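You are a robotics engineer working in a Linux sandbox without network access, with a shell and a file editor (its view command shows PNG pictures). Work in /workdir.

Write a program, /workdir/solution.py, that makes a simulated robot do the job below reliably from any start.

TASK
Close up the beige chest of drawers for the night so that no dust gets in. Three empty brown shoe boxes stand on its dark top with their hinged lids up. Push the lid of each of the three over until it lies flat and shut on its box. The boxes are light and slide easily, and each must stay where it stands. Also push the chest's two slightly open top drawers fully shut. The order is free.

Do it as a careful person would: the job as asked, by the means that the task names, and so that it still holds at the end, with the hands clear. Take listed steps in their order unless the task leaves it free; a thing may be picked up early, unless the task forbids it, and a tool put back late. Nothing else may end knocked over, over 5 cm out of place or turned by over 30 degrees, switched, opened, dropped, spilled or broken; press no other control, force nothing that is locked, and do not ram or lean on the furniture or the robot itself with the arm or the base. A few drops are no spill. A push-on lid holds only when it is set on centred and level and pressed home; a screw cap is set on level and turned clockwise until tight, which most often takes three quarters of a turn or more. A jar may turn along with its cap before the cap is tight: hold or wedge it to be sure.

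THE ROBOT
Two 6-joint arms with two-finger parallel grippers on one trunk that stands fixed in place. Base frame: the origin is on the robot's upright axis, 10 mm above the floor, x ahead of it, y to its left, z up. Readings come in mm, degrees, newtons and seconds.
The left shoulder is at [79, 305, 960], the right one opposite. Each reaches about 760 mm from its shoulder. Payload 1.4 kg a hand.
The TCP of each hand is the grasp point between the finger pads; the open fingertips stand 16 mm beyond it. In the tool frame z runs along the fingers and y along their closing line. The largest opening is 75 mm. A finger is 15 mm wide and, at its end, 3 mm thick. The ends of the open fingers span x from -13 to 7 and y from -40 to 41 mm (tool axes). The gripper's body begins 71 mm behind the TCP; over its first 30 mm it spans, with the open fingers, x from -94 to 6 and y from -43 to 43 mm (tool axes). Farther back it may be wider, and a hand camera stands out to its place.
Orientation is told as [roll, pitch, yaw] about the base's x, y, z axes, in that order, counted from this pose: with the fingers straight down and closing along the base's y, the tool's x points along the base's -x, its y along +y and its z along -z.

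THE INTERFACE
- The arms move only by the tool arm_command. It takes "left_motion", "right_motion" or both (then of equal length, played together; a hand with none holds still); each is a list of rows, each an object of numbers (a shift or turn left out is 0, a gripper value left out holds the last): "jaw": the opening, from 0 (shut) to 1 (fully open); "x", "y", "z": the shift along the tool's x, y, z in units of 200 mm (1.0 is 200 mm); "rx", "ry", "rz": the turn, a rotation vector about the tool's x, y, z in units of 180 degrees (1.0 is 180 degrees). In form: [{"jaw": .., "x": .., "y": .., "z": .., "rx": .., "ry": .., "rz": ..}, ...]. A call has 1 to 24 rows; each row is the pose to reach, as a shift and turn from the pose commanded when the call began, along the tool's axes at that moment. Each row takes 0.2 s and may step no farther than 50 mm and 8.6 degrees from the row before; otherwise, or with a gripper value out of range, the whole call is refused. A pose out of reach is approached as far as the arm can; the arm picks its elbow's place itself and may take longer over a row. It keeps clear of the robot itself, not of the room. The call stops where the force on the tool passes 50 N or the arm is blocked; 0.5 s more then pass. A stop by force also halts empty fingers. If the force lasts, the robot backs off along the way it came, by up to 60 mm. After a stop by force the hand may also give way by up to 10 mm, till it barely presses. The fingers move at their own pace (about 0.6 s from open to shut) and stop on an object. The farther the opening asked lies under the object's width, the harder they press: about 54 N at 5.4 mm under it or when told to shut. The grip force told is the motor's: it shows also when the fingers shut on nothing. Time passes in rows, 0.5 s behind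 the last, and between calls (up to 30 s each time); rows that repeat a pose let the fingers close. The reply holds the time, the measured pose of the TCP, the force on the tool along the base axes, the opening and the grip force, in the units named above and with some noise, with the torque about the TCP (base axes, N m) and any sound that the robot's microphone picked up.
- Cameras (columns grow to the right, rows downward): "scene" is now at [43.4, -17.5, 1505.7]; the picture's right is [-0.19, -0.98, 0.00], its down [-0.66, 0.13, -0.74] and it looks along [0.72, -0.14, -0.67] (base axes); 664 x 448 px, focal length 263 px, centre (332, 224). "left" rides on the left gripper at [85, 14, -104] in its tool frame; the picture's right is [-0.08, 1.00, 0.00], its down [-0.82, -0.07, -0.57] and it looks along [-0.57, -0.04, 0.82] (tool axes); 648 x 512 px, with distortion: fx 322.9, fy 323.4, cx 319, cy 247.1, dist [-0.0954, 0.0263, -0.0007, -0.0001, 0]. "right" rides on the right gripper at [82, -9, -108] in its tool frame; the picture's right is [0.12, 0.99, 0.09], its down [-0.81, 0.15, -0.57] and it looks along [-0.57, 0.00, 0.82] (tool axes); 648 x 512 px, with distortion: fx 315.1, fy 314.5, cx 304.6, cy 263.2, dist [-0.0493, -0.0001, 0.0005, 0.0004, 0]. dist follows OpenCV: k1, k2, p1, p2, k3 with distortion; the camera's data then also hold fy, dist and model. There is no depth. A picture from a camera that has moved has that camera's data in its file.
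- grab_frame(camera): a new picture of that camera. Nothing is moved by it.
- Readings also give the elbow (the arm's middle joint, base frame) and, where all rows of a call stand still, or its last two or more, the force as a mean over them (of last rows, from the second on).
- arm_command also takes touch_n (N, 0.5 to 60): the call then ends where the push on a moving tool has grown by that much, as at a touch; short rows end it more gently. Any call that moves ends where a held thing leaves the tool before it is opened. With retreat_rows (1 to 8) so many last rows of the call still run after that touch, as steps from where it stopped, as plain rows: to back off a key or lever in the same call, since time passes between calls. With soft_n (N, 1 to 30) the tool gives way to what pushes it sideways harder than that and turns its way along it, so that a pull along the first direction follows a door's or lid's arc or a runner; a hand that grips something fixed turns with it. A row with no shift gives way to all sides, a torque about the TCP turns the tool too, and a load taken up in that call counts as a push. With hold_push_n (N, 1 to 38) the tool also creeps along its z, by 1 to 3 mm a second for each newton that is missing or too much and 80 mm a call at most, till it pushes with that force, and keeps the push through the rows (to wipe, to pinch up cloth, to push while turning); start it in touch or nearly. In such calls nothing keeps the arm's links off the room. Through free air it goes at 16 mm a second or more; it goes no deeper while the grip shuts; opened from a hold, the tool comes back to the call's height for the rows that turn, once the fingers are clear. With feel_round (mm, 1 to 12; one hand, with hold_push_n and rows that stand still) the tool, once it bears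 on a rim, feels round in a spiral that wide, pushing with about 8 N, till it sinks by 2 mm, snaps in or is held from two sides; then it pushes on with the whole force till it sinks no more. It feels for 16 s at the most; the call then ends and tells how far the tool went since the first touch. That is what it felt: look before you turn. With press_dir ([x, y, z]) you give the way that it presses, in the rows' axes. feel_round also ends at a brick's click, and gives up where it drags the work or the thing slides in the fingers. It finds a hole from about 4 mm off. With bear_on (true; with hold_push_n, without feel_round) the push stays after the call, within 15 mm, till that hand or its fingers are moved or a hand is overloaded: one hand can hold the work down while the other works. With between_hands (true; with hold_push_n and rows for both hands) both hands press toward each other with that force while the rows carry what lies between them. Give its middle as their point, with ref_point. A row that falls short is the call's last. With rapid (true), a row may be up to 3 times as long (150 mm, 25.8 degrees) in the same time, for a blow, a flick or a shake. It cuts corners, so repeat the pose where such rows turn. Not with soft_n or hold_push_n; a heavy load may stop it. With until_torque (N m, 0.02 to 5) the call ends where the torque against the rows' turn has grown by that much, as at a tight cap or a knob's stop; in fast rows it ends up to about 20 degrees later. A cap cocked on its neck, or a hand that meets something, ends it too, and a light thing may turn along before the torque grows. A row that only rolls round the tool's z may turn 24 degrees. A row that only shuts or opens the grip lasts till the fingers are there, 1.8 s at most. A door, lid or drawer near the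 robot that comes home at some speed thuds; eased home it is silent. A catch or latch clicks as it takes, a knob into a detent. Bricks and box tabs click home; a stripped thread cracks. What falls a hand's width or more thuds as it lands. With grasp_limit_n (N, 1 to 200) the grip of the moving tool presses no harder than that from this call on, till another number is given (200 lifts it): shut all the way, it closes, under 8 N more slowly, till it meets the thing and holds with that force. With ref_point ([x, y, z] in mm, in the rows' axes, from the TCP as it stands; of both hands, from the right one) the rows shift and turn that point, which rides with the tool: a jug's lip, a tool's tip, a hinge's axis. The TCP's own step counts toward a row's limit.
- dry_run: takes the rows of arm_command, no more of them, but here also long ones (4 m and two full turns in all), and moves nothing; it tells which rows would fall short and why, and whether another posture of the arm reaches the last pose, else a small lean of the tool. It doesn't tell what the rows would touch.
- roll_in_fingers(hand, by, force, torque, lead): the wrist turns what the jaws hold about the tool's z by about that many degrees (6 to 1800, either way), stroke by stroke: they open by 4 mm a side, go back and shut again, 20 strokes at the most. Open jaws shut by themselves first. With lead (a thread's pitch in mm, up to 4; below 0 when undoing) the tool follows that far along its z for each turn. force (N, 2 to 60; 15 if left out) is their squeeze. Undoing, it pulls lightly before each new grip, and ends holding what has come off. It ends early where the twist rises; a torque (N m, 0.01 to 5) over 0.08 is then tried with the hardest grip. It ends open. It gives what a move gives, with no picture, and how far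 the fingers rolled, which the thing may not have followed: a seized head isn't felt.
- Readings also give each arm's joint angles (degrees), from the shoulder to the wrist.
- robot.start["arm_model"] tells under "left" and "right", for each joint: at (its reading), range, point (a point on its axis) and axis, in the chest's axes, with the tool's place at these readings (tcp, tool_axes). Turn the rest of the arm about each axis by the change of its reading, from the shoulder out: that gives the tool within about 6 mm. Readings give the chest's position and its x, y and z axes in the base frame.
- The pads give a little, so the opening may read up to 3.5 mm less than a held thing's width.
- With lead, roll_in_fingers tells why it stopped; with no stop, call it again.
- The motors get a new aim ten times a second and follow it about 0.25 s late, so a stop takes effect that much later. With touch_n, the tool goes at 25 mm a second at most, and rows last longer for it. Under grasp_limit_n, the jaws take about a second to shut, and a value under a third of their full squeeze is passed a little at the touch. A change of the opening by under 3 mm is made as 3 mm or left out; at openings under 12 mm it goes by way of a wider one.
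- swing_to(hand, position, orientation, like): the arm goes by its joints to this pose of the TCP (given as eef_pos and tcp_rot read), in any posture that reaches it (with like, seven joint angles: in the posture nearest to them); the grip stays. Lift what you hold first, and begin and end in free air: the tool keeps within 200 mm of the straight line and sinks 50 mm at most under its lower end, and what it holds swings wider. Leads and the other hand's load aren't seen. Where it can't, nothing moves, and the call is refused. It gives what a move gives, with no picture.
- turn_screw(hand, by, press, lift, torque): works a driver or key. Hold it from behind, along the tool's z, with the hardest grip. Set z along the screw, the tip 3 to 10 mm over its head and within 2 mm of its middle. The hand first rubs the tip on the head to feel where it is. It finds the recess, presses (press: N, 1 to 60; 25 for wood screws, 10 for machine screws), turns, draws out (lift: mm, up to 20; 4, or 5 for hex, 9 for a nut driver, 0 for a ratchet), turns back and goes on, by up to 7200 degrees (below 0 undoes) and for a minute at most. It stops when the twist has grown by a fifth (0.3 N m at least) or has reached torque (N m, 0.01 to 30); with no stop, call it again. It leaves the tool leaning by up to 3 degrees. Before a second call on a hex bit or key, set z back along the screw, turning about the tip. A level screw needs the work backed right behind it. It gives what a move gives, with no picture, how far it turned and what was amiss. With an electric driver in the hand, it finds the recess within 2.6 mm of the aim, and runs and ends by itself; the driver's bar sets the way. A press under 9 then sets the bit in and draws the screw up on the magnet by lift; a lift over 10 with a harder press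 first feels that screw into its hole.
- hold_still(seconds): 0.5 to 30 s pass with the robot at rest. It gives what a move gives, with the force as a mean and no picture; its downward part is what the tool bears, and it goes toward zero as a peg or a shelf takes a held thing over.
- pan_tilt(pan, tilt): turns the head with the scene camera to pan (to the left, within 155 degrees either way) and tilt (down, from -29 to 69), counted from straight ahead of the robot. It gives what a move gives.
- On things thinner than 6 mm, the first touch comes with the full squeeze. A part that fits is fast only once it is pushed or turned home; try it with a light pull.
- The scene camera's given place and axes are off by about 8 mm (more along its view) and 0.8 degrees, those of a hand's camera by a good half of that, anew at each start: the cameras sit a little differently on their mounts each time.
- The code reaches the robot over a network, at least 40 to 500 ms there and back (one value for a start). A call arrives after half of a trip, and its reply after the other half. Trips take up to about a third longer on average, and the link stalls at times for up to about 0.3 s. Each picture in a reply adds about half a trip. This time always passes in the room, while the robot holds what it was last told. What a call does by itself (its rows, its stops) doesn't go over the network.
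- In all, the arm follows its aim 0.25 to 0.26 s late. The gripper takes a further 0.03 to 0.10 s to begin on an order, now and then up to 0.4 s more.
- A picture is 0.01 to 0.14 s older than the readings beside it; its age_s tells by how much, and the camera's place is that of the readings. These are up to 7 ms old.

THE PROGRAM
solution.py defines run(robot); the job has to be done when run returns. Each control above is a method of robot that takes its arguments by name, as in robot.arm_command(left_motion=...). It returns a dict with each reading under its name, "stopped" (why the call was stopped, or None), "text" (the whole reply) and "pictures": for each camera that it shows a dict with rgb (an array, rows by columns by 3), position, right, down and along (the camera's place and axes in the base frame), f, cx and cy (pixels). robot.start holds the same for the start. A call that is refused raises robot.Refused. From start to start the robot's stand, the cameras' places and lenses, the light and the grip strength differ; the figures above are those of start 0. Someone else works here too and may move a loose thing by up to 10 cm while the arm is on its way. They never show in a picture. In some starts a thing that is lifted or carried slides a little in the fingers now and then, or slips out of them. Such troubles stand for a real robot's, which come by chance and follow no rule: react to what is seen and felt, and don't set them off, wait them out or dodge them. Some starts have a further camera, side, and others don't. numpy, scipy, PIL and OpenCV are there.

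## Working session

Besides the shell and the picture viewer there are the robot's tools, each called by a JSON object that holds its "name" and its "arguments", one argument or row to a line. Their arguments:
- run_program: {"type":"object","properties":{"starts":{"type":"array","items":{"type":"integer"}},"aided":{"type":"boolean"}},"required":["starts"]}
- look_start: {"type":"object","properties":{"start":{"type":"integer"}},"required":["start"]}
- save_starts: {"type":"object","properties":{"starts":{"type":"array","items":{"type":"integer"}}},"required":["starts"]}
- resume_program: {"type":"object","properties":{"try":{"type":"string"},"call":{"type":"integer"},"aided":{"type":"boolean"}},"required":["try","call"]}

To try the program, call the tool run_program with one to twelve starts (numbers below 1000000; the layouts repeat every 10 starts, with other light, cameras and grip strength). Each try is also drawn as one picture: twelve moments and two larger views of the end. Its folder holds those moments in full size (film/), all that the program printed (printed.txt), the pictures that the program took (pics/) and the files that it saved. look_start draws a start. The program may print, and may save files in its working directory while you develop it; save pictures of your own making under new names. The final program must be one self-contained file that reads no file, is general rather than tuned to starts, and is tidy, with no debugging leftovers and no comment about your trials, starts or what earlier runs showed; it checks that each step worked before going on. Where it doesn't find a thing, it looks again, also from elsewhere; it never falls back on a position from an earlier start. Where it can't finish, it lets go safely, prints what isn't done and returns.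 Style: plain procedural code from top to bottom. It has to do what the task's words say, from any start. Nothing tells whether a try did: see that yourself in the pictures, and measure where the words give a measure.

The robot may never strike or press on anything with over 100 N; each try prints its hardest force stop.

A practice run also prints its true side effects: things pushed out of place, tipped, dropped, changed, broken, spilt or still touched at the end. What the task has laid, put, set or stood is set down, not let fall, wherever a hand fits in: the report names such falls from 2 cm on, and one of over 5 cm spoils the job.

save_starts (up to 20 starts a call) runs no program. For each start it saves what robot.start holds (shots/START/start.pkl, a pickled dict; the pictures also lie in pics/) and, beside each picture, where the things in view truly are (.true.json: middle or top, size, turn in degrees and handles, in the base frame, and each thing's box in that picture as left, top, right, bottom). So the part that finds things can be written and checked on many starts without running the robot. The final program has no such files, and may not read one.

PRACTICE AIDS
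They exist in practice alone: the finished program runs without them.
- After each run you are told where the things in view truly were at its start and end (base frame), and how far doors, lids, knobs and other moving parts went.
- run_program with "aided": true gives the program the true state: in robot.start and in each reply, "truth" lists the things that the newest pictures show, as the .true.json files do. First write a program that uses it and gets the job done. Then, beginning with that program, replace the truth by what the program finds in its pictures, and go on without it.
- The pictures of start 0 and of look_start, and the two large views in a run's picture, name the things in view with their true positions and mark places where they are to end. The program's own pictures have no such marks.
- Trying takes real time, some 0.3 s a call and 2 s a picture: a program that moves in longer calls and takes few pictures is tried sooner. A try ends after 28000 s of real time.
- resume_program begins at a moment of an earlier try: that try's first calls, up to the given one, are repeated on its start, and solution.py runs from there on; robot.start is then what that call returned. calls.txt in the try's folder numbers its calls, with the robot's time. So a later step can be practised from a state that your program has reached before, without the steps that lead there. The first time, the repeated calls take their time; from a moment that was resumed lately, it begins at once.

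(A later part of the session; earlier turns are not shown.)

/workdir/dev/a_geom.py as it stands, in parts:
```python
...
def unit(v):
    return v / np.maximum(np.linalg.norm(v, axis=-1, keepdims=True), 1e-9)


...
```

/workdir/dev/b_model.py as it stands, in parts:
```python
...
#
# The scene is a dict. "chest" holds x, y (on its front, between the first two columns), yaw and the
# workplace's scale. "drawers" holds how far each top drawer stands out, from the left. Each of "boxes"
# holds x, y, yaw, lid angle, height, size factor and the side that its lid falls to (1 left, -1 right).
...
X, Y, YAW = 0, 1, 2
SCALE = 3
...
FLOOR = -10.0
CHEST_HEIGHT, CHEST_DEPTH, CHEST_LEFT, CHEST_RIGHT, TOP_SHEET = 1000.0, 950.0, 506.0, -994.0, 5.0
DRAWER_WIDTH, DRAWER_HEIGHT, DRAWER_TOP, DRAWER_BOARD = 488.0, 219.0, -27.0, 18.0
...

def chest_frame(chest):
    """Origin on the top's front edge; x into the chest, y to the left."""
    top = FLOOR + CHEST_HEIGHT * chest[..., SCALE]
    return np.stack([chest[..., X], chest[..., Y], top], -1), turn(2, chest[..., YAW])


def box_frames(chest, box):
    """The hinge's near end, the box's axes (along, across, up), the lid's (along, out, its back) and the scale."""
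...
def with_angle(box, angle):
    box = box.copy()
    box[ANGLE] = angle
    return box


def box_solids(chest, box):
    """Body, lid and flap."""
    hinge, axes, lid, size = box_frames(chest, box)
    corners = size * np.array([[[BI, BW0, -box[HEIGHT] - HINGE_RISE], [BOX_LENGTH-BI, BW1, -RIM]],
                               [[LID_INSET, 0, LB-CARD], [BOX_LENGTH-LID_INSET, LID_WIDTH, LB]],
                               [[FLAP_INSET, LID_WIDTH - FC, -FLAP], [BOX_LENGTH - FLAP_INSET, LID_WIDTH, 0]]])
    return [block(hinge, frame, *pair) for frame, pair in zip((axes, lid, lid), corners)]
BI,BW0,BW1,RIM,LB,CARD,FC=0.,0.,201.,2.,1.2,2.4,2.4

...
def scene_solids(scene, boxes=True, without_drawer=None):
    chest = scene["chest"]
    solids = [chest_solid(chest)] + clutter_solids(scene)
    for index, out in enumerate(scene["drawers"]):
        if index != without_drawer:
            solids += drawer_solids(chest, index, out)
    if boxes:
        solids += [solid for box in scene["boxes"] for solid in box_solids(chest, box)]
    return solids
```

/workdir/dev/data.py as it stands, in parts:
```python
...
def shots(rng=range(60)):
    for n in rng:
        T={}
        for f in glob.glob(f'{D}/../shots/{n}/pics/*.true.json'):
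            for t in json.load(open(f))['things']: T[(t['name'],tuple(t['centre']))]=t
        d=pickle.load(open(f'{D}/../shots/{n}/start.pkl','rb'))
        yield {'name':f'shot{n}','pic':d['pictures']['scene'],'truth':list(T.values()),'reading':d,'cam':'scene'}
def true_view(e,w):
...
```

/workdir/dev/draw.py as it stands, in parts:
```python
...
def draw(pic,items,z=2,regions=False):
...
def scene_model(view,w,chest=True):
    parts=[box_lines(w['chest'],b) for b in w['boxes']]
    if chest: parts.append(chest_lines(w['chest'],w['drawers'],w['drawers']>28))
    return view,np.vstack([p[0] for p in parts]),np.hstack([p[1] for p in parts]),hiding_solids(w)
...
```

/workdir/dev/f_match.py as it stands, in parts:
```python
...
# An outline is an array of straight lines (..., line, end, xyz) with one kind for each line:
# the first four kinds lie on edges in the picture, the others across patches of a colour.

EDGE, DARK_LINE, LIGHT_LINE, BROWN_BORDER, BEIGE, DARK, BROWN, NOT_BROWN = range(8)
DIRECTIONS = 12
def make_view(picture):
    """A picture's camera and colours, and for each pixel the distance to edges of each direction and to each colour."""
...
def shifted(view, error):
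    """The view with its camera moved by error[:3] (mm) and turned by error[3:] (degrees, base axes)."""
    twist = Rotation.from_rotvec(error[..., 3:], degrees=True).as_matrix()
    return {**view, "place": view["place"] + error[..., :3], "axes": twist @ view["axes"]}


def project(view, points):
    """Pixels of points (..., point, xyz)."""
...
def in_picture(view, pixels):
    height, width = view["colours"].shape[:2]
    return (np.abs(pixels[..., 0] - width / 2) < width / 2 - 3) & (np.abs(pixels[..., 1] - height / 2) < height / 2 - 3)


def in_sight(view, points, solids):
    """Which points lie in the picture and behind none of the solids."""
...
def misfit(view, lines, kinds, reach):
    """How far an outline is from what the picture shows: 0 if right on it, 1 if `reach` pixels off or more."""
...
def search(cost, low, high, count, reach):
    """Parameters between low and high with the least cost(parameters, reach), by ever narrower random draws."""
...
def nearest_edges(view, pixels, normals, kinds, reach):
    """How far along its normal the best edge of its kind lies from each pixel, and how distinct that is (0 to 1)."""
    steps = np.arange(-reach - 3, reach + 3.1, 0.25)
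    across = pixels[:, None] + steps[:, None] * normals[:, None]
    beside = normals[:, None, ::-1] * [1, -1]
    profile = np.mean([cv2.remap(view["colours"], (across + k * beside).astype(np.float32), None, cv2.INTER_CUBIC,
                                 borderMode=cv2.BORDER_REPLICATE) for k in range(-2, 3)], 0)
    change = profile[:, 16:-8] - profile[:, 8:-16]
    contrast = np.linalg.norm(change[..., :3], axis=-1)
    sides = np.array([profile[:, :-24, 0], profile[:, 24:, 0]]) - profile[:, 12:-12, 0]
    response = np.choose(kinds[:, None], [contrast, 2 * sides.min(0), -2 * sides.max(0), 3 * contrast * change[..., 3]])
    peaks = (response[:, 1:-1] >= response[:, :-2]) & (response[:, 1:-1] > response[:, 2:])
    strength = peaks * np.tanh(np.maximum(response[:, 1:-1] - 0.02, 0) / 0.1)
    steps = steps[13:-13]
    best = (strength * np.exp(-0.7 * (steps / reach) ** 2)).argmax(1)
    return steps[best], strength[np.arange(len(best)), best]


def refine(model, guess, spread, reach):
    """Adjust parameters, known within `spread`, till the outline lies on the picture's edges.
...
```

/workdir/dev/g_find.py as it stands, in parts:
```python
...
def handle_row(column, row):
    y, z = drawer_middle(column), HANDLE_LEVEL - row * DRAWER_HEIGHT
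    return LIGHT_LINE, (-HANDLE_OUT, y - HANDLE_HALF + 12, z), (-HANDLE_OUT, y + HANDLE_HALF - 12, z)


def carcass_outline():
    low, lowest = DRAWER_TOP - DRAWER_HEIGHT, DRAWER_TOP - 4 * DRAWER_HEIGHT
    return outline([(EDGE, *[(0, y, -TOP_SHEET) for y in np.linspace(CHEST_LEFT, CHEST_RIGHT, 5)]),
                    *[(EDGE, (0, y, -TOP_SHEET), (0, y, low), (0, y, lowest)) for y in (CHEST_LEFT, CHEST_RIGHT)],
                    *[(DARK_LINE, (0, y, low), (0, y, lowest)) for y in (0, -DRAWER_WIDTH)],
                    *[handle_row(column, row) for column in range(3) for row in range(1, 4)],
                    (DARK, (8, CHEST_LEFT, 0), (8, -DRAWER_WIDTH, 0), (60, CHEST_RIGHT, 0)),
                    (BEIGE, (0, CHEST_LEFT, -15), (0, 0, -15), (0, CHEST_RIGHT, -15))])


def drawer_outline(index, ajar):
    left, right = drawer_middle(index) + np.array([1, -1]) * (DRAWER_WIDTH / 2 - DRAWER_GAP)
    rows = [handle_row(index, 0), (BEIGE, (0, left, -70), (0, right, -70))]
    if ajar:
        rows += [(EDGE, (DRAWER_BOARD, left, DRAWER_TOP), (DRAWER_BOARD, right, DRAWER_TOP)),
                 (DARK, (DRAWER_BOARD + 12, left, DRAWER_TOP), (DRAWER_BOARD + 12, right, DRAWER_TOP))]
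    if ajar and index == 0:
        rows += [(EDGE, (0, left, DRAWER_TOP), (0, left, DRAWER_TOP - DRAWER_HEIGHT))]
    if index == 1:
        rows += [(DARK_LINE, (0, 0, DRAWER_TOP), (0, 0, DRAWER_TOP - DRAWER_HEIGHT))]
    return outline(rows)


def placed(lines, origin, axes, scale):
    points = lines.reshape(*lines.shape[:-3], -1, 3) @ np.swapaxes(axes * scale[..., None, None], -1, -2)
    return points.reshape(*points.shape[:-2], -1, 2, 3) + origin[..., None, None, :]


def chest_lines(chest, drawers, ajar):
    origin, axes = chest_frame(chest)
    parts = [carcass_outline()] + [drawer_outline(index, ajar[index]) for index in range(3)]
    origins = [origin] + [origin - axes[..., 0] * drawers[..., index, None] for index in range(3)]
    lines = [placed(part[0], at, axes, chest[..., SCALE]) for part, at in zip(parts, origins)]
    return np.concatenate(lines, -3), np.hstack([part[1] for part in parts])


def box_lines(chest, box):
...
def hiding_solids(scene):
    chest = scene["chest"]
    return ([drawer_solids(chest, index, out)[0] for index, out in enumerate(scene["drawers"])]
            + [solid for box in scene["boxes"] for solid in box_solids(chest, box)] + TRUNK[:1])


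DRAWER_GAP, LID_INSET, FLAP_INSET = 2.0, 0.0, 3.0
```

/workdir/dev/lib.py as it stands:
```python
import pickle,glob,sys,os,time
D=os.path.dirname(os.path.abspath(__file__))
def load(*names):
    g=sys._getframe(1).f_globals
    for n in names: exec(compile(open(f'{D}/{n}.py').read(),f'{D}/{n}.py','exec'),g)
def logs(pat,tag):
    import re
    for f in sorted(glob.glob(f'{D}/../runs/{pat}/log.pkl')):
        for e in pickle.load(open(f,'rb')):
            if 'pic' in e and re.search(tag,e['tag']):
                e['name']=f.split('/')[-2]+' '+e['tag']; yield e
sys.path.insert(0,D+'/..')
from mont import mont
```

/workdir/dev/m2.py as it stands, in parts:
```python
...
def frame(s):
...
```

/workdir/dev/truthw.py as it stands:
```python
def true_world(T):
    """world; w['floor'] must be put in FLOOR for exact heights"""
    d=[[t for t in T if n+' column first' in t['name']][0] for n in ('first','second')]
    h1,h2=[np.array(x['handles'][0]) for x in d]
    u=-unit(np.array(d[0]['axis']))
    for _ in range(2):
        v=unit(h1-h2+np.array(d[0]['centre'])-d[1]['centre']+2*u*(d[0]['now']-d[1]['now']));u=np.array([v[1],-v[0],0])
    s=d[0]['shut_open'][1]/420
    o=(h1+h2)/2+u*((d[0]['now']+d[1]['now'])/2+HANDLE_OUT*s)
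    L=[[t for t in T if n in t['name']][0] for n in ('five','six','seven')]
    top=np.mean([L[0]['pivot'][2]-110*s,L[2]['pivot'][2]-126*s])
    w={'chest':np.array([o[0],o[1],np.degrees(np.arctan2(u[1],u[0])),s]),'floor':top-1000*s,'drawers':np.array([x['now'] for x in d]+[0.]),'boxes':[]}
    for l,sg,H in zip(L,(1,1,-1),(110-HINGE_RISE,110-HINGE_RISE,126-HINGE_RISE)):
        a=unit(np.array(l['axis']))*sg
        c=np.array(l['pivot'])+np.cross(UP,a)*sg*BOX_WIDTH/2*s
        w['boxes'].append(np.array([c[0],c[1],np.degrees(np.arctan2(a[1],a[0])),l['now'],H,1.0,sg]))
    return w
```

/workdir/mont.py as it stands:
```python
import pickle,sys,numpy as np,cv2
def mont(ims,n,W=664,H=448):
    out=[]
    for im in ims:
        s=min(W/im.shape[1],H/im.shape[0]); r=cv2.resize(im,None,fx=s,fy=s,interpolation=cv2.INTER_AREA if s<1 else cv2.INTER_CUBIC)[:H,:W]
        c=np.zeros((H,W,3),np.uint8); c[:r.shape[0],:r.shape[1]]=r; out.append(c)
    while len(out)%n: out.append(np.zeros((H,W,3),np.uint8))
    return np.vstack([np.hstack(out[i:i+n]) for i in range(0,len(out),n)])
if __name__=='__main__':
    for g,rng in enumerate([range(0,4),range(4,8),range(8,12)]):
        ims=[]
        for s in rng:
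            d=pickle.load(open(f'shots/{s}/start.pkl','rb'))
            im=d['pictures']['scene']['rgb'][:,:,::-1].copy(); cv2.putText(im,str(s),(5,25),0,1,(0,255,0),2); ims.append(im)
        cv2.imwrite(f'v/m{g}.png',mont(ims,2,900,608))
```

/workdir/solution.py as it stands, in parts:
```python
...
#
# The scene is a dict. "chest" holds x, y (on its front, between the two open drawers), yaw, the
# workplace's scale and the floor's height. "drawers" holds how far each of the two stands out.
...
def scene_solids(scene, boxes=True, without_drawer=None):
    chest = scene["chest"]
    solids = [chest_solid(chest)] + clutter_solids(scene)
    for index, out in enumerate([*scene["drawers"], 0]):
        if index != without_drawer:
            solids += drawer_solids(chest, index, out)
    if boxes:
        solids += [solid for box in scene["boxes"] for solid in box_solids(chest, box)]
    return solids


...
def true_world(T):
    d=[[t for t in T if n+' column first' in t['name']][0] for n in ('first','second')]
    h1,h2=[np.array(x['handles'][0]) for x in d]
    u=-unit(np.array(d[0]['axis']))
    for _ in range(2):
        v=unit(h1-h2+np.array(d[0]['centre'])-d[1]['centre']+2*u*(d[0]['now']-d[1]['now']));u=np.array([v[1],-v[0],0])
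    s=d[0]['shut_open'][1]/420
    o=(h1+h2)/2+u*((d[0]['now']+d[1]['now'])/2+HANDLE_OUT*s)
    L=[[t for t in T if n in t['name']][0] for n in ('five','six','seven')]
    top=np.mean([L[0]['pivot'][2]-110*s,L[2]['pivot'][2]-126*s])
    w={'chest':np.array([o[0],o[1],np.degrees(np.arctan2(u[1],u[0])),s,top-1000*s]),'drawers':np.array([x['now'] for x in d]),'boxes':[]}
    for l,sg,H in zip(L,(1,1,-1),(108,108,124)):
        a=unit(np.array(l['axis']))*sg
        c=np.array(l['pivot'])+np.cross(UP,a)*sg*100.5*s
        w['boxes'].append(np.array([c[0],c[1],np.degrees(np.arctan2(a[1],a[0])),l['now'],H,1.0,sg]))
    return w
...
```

```bash
cd /workdir/dev; python - <<'E'
s=open('b_model.py').read()
a=s.index("CHEST_HEIGHT, CHEST_DEPTH");b=s.index("def chest_frame")
s=s[:a]+'''CHEST_HEIGHT, CHEST_DEPTH, CHEST_LEFT, CHEST_RIGHT, TOP_SHEET = 1000.0, 950.0, 507.0, -996.0, 5.0
DRAWER_WIDTH, DRAWER_HEIGHT, DRAWER_TOP, DRAWER_BOARD, DRAWER_GAP = 488.0, 222.7, -30.0, 18.5, 2.0
HANDLE_LEVEL, HANDLE_OUT, HANDLE_HALF = -131.0, 29.0, 64.0
BOX_LENGTH, BOX_WIDTH, HINGE_RISE, CARD = 300.0, 201.0, 2.0, 2.5
LID_WIDTH, LID_INSET, FLAP, FLAP_INSET = 205.0, -1.5, 51.0, 1.0


'''+s[b:]
s=s.replace("BI,BW0,BW1,RIM,LB,CARD,FC=0.,0.,201.,2.,1.2,2.4,2.4","BI,BW0,BW1,RIM,LB,FC=0.,0.,201.,2.5,0.3,1.5")
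open('b_model.py','w').write(s)
s=open('g_find.py').read()
s=s[:s.index("DRAWER_GAP, LID_INSET, FLAP_INSET =")]+'''def fit_chest(view, scene):
    """Measure the chest and its drawers anew. Returns the view with its camera's tilt put right, or None."""
    chest, drawers = scene["chest"], scene["drawers"]
    solids = hiding_solids(scene)

    def model(p):
        return shifted(view, np.r_[0, 0, 0, p[7:], 0]), *chest_lines(p[:4], p[4:7], drawers > AJAR), solids

    values, matched = refine(model, [*chest, *drawers, 0, 0], [50, 50, 5, 0.05, 30, 30, 30, 0.5, 0.5], 6)
    if matched < 0.6:
        return None
    scene["chest"], scene["drawers"] = values[:4], values[4:7]
    return model(values)[0]


def find_drawers(view, scene):
    """Set how far each top drawer stands out to what suits the picture best."""
    origin, axes = chest_frame(scene["chest"])
    outs = np.arange(0.0, 150, 3)
    for index in range(3):
        scores = []
        for out in outs:
            lines, kinds = drawer_outline(index, out > AJAR)
            lines = placed(lines, origin - out * axes[:, 0], axes, scene["chest"][SCALE])
            bar = project(view, np.linspace(*lines[0], 12))
            normals = np.tile(unit(bar[-1] - bar[0])[::-1] * [1, -1], (len(bar), 1))
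            handle = nearest_edges(view, bar, normals, np.full(len(bar), LIGHT_LINE), 2)[1] * in_picture(view, bar)
            scores.append(handle.mean() - misfit(view, lines, kinds, 3) - out / 2000)
        scene["drawers"][index] = outs[np.argmax(scores)]


def find_chest(view):
    """A scene with the chest alone, or None if the picture does not show it."""
    def cost(p, reach):
        return misfit(view, *chest_lines(p[:, :4], p[:, 4:] * [1, 1, 0], [True, True, False]), reach)

    best = search(cost, [260, -550, -22, 0.9, 30], [680, 550, 22, 1.1, 100], 100000, 20)
    scene = {"chest": best[:4], "drawers": best[4] * np.array([1, 1, 0]), "boxes": []}
    return scene if fit_chest(view, scene) else None


def search_box(view, scene, low, high, count):
    """The box that suits the picture best and is clear of the scene's. The limits are in the chest's frame."""
    chest = scene["chest"]
    origin, axes = chest_frame(chest)

    def as_box(p):
        return np.concatenate([origin[:2] + p[..., :2] @ axes[:2, :2].T, p[..., 2:3] + chest[YAW], p[..., 3:]], -1)

    def cost(p, reach):
        boxes = as_box(p)
        taken = sum(np.linalg.norm(boxes[:, :2] - other[:2], axis=-1) < 0.85 * BOX_WIDTH for other in scene["boxes"])
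        return misfit(view, *box_lines(chest, boxes), reach) + taken

    best = search(cost, low, high, count, 14)
    return cost(best[None], 3)[0], as_box(best)


def fit_box(view, scene, box, spread):
    """A box measured finely among those of the scene, and the share of its outline that the picture bears out."""
    chest = scene["chest"]
    solids = hiding_solids(scene)
    return refine(lambda p: (view, *box_lines(chest, p), solids + box_solids(chest, p)), box, spread, 4)


def without_box(scene, index):
    return {**scene, "boxes": scene["boxes"][:index] + scene["boxes"][index + 1:]}


def find_boxes(view, scene):
    """Fill the scene with the boxes that the picture shows on the chest, from left to right."""
    scene["boxes"] = []
    for _ in range(BOX_COUNT):
        found = [search_box(view, scene, [130, -700, -25, 50, 104, 1, falls], [300, 420, 25, 125, 128, 1, falls], 40000)
                 for falls in (1, -1)]
        scene["boxes"].append(min(found, key=lambda pair: pair[0])[1])
    fits = [fit_box(view, without_box(scene, index), box, [15, 15, 4, 6, 6, 0.01, 0])
            for index, box in enumerate(scene["boxes"])]
    scene["boxes"] = sorted((box for box, matched in fits if matched > 0.6), key=lambda box: -box[Y])
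    return fits


AJAR, BOX_COUNT = 28, 3
'''
open('g_find.py','w').write(s)
E
cat > t_find.py <<'E'
from lib import *
load('a_geom','b_model','c_arm','f_match','g_find','truthw','draw','data')
E=shots(range(int(sys.argv[2]),int(sys.argv[3]))) if sys.argv[1]=='shots' else logs(sys.argv[1],sys.argv[2])
bad=[];R=[]
for e in E:
    w=true_world(e['truth']);t=time.time();view=make_view(e['pic']);FLOOR=-10.
    sc=find_chest(view)
    if sc is None: print(e['name'],'NO CHEST');bad.append(draw(e['pic'],[],1));continue
    v=fit_chest(view,sc);find_drawers(v,sc);v=fit_chest(view,sc)
    fits=find_boxes(v,sc)
    H=[box_frames(sc['chest'],b)[0] for b in sc['boxes']];FLOOR=w['floor'];HT=[box_frames(w['chest'],b)[0] for b in w['boxes']];FLOOR=-10.
    ok=len(H)==3
    if ok:
        dh=np.array(H)-HT;db=np.array(sc['boxes'])-w['boxes'];dd=sc['drawers']-w['drawers']
        ok=abs(dh).max()<25 and abs(db[:,2:4]).max()<2.5 and abs(dd).max()<4 and abs(db[:,4]).max()<4
        R.append(np.r_[dh[1],(dh[0]-dh[1]),db[:,2],db[:,3],db[:,4],dd,100*(np.array(sc['boxes'])[:,5]*sc['chest'][3]/w['chest'][3]-1),min(m for b,m in fits)])
    if not ok:
        print(e['name'],'BAD',sc['chest']-w['chest'],sc['drawers']-w['drawers'],np.array([m for b,m in fits]),db[:,2:5].ravel() if len(H)==3 else '');bad.append(draw(e['pic'],[scene_model(v,sc)],2))
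R=np.array(R);np.set_printoptions(precision=1);print('t',time.time()-t,len(R));print(np.percentile(R,[0,10,50,90,100],axis=0))
if bad: cv2.imwrite(f'../v/bad{sys.argv[1][:3]}.png',mont(bad[:6],2,900,608))
E
export OMP_NUM_THREADS=1 OPENBLAS_NUM_THREADS=1; (python t_find.py shots 0 30 > /tmp/f1.txt 2>&1 &); python t_find.py '010*' '^(first|aimed)$'; sleep 100; cat /tmp/f1.txt
```

```text
t 3.557509183883667 16
[[ -4.2  -9.4 -15.9  -3.3  -1.5  -0.5  -0.9  -0.8  -0.9   0.3  -0.5  -0.1   0.3  -0.6  -1.1  -0.7  -0.5  -2.1  -0.8  -0.5  -0.4   0.9]
 [ -2.   -9.3 -12.6  -2.5  -1.   -0.4  -0.8  -0.8  -0.7   0.4  -0.1   0.1   0.4  -0.1  -1.   -0.2  -0.2  -1.1  -0.6  -0.3   0.1   0.9]
 [  6.   -2.6  -6.2  -0.1   1.3   0.3  -0.2   0.1  -0.1   0.5   0.4   0.4   0.8   0.4  -0.1   0.3   0.3  -0.6   0.1   0.4   0.7   1. ]
 [ 12.    7.4   2.    2.3   4.2   0.6   0.9   0.4   0.7   0.8   0.6   0.5   1.2   0.7   0.4   0.5   0.5  -0.1   0.9   1.1   1.6   1. ]
 [ 14.9   7.8   2.1   2.9   5.    0.7   0.9   0.6   0.7   0.9   0.8   0.6   1.3   0.8   0.8   0.6   0.6   0.1   1.4   1.5   2.    1. ]]
shot0 BAD [ 0.69 -7.58 -0.24  0.  ] [ 0.37  0.04 50.25] [0.96 0.98 0.93] [-0.56  0.41  0.48  0.1   0.46 -0.19 -0.53  0.02 -0.16]
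shot1 BAD [-9.58 -3.36 -0.14  0.02] [ 1.29  1.23 -0.43] [0.98 0.97 0.48] 
shot6 BAD [ 0.55  4.75 -0.46 -0.01] [-13.04 -11.36  -6.32] [1.   0.97 0.9 ] [-1.03  1.6   4.56 -0.79  1.47  4.11 -0.4  -0.49  2.74]
shot7 BAD [11.31 -3.33  0.33  0.  ] [  0.63   0.84 123.67] [0.98 0.96 0.59] 
shot11 BAD [-3.6   1.68 -0.08  0.01] [ 0.55  0.64 -0.07] [0.99 0.97 0.51] 
shot17 BAD [5.45 5.55 0.78 0.  ] [ 0.8   0.41 -1.44] [0.98 0.99 0.67] [ 1.07  0.61  0.42  0.68 -0.26  0.21 11.67 20.07 -5.39]
shot18 BAD [-0.47  2.15  0.35 -0.01] [-14.35 -15.95  24.  ] [0.99 0.92 0.92] [-0.33  0.36  3.7   0.68  0.55  3.41  0.78  1.04  3.17]
Traceback (most recent call last):
  File "/workdir/dev/t_find.py", line 10, in <module>
    fits=find_boxes(v,sc)
  File "/workdir/dev/g_find.py", line 164, in find_boxes
    found = [search_box(view, scene, [130, -700, -25, 50, 104, 1, falls], [300, 420, 25, 125, 128, 1, falls], 40000)
             ~~~~~~~~~~^^^^^^^^^^^^^^^^^^^^^^^^^^^^^^^^^^^^^^^^^^^^^^^^^^^^^^^^^^^^^^^^^^^^^^^^^^^^^^^^^^^^^^^^^^^^^
  File "/workdir/dev/g_find.py", line 145, in search_box
    best = search(cost, low, high, count, 14)
  File "/workdir/dev/f_match.py", line 88, in search
    best = tries[np.argsort(np.hstack([cost(part, reach) for part in np.split(tries, count // 1000)]))[:count // 200]]
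                                       ~~~~^^^^^^^^^^^^^
  File "/workdir/dev/g_find.py", line 143, in cost
    return misfit(view, *box_lines(chest, boxes), reach) + taken
           ~~~~~~^^^^^^^^^^^^^^^^^^^^^^^^^^^^^^^^^^^^^^^
  File "/workdir/dev/f_match.py", line 70, in misfit
    ends = [project(view, lines[..., end, :]).astype(np.float32) for end in (0, 1)]
            ~~~~~~~^^^^^^^^^^^^^^^^^^^^^^^^^^
  File "/workdir/dev/f_match.py", line 43, in project
    rays = (points - view["place"][..., None, :]) @ view["axes"]
                     ~~~~^^^^^^^^^
TypeError: 'NoneType' object is not subscriptable
```

```bash
cd /workdir/dev; python - <<'E'
s=open('f_match.py').read()
s=s.replace("""# the first four kinds lie on edges in the picture, the others across patches of a colour.

EDGE, DARK_LINE, LIGHT_LINE, BROWN_BORDER, BEIGE, DARK, BROWN, NOT_BROWN = range(8)""","""# the first five kinds lie on edges in the picture, the others across patches of a colour.
# A border has its light or brown side on its left.

EDGE, DARK_LINE, LIGHT_LINE, LIGHT_BORDER, BROWN_BORDER, BEIGE, DARK, BROWN, NOT_BROWN = range(9)""")
s=s.replace("""np.choose(kinds[:, None], [contrast, 2 * sides.min(0), -2 * sides.max(0), 3 * contrast * change[..., 3]])""","""np.choose(kinds[:, None], [contrast, 2 * sides.min(0), -2 * sides.max(0), change[..., 0] / 2,
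                                          3 * contrast * change[..., 3]])""")
open('f_match.py','w').write(s)
s=open('b_model.py').read()
s=s.replace('''enumerate(scene["drawers"]):''','''enumerate([*scene["drawers"], 0]):''').replace('''how far each top drawer stands out, from the left. Each of "boxes"''','''how far each of the two stands out, from the left. Each of "boxes"''').replace("between the first two columns","between the two open drawers")
open('b_model.py','w').write(s)
s=open('truthw.py').read()
s=s.replace("for x in d]+[0.])","for x in d])")
open('truthw.py','w').write(s)
s=open('g_find.py').read()
s=s.replace("[(EDGE, *[(0, y, -TOP_SHEET) for y in np.linspace(CHEST_LEFT, CHEST_RIGHT, 5)]),","[(LIGHT_BORDER, *[(0, y, -TOP_SHEET) for y in np.linspace(CHEST_RIGHT, CHEST_LEFT, 5)]),")
s=s.replace("*[handle_row(column, row) for column in range(3) for row in range(1, 4)],","*[handle_row(column, row) for column in range(3) for row in range(1, 4)], handle_row(2, 0),")
s=s.replace("rows += [(EDGE, (DRAWER_BOARD, left, DRAWER_TOP), (DRAWER_BOARD, right, DRAWER_TOP)),","rows += [(LIGHT_BORDER, (DRAWER_BOARD, right, DRAWER_TOP), (DRAWER_BOARD, left, DRAWER_TOP)),")
s=s.replace("for index in range(3)]\n    origins","for index in range(2)]\n    origins").replace("None] for index in range(3)]","None] for index in range(2)]").replace("    for index in range(3):\n        scores","    for index in range(2):\n        scores")
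s=s.replace("p[7:], 0]), *chest_lines(p[:4], p[4:7]","p[6:], 0]), *chest_lines(p[:4], p[4:6]").replace("30, 30, 30, 0.5, 0.5], 6)","30, 30, 0.5, 0.5], 8)")
open('g_find.py','w').write(s)
s=open('t_find.py').read()
s=s.replace("v=fit_chest(view,sc);find_drawers(v,sc);v=fit_chest(view,sc)\n","v=fit_chest(view,sc)\n    if v: find_drawers(v,sc);v=fit_chest(view,sc)\n    if v is None: print(e['name'],'LOST CHEST');bad.append(draw(e['pic'],[scene_model(view,sc)],2));continue\n")
open('t_find.py','w').write(s)
E
cat > v6.py <<'E'
from lib import *
load('a_geom','b_model','c_arm','f_match','g_find','truthw','draw','data')
R=[]
for e in logs('010_start*','^(aimed|l0|lmid2|l2|l1)$'):
    w=true_world(e['truth']);FLOOR=w['floor'];view,p,m=true_view(e,w);v=shifted(view,p)
    for i,b in enumerate(w['boxes']):
        hinge,axes,lid,s=box_frames(w['chest'],with_angle(b,0))
        P=hinge+np.array([[x,y,0] for x in np.linspace(15,285,19) for y in np.linspace(15,190,12)])*s@lid.T
        P=P[in_sight(v,P,hiding_solids(without_box(w,i)))]
        u=project(v,P).round().astype(int);l=v['colours'][u[:,1],u[:,0],0]
        R.append([b[3],np.ptp(np.percentile(l,[5,95])),len(P)])
R=np.array(R)
for lo,hi in ((-1,2),(2,50),(50,130)): x=R[(R[:,0]>lo)&(R[:,0]<=hi)];print(lo,hi,len(x),np.percentile(x[:,1],[0,5,50,95,100]),x[:,2].min())
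E
export OMP_NUM_THREADS=1 OPENBLAS_NUM_THREADS=1; (python v6.py > /tmp/f1.txt 2>&1 &); python t_find.py shots 0 60;  cat /tmp/f1.txt
```

```text
Traceback (most recent call last):
  File "/workdir/dev/t_find.py", line 7, in <module>
    sc=find_chest(view)
  File "/workdir/dev/g_find.py", line 129, in find_chest
    return scene if fit_chest(view, scene) else None
                    ~~~~~~~~~^^^^^^^^^^^^^
  File "/workdir/dev/g_find.py", line 99, in fit_chest
    values, matched = refine(model, [*chest, *drawers, 0, 0], [50, 50, 5, 0.05, 30, 30, 0.5, 0.5], 8)
                      ~~~~~~^^^^^^^^^^^^^^^^^^^^^^^^^^^^^^^^^^^^^^^^^^^^^^^^^^^^^^^^^^^^^^^^^^^^^^^^^
  File "/workdir/dev/f_match.py", line 127, in refine
    view, lines, kinds, solids = model(values)
                                 ~~~~~^^^^^^^^
  File "/workdir/dev/g_find.py", line 97, in model
    return shifted(view, np.r_[0, 0, 0, p[6:], 0]), *chest_lines(p[:4], p[4:6], drawers > AJAR), solids
           ~~~~~~~^^^^^^^^^^^^^^^^^^^^^^^^^^^^^^^^
  File "/workdir/dev/f_match.py", line 38, in shifted
    twist = Rotation.from_rotvec(error[..., 3:], degrees=True).as_matrix()
            ~~~~~~~~~~~~~~~~~~~~^^^^^^^^^^^^^^^^^^^^^^^^^^^^^^
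  File "scipy/spatial/transform/_rotation.pyx", line 1280, in scipy.spatial.transform._rotation.Rotation.from_rotvec
ValueError: Expected `rot_vec` to have shape (3,) or (N, 3), got (4,)
```

```bash
cd /workdir/dev; python - <<'E'
s=open('g_find.py').read()
s=s.replace("p[:, 4:] * [1, 1, 0], [True, True, False]","p[:, [4, 4]], [True, True]").replace("best[4] * np.array([1, 1, 0])","best[[4, 4]]").replace("values[4:7]","values[4:6]")
open('g_find.py','w').write(s)
E
export OMP_NUM_THREADS=1 OPENBLAS_NUM_THREADS=1; python t_find.py shots 0 60;  cat /tmp/f1.txt
```

```text
shot1 BAD [-9.29 -3.35 -0.13  0.02] [1.33 1.28] [0.98 0.97 0.48] 
shot7 BAD [ 9.83 -2.96  0.27  0.  ] [0.44 0.24] [0.98 0.95 0.59] 
shot11 BAD [-3.57  1.84 -0.09  0.01] [0.51 0.6 ] [0.99 0.98 0.52] 
shot17 BAD [5.42 5.51 0.78 0.  ] [0.81 0.39] [0.96 0.99 0.65] [  1.08   0.64   0.33   0.72  -0.43   0.07  12.62  12.56 -15.08]
shot21 BAD [ 9.32 -4.96  0.32  0.  ] [-0.36 -0.13] [0.95 0.98 0.52] 
shot27 BAD [-9.21 10.98 -0.73  0.01] [0.64 0.76] [0.98 1.   0.72] [-0.43  0.77  0.57 -0.64 -0.28 -0.13  4.12 -1.51  6.59]
shot31 BAD [ 8.85 11.33  0.34  0.01] [0.66 0.79] [1.   0.99 0.5 ] 
shot37 BAD [  5.17 -16.27  -1.61   0.  ] [3.12 2.68] [0.99 0.99 0.63] [-1.19  0.79  1.17 -1.41  0.43  0.79  6.39  8.28 -0.37]
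shot41 BAD [4.   0.61 0.17 0.  ] [-0.13 -0.06] [1.   0.94 0.51] 
shot47 BAD [-0.53 -7.69 -0.63  0.01] [0.9  0.81] [0.99 0.98 0.67] [ -0.33   0.68   0.33  -0.6   -0.3    0.33  10.76  13.67 -14.43]
shot51 BAD [11.68  1.6  -0.03  0.01] [0.4  0.52] [1.   0.94 0.54] 
shot57 BAD [20.05  3.89  0.58 -0.  ] [0.16 0.15] [0.98 0.93 0.62] [  0.91   0.7    0.58   0.44  -0.2    1.17  14.53  17.7  -14.01]
t 2.8750617504119873 53
[[ -9.7 -16.4 -19.1  -4.8  -1.1  -1.   -1.4  -1.4  -1.    0.3  -0.4  -1.5  -0.7  -0.4 -15.1  -0.6  -0.8  -0.8  -0.5  -0.5   0.6]
 [ -4.4  -7.1 -11.   -3.3   0.   -0.4  -0.9  -0.9  -0.7   0.4   0.1   0.2  -0.1  -0.3  -1.2   0.    0.   -0.2   0.    0.    0.8]
 [  4.1   2.6  -4.   -0.1   2.4   0.2  -0.2  -0.2   0.1   0.5   0.4   0.4   0.6   0.1  -0.3   0.5   0.3   0.4   0.8   0.9   0.9]
 [ 11.7   8.6   1.9   3.5   5.1   0.6   0.8   0.6   1.3   0.8   0.5   0.7   1.2   0.4   0.6   0.8   0.8   1.2   1.4   1.6   1. ]
 [ 19.7  18.1   6.7   9.3   8.9   1.2   1.1   1.1  14.5   1.    0.7  17.7   1.4   1.2   6.6   3.1   2.7   2.9   2.2   2.5   1. ]]
-1 2 52 [0.03 0.04 0.04 0.13 0.14] 137.0
2 50 12 [0.04 0.04 0.63 0.85 0.88] 137.0
50 130 56 [0.15 0.19 0.45 0.61 0.72] 142.0
```

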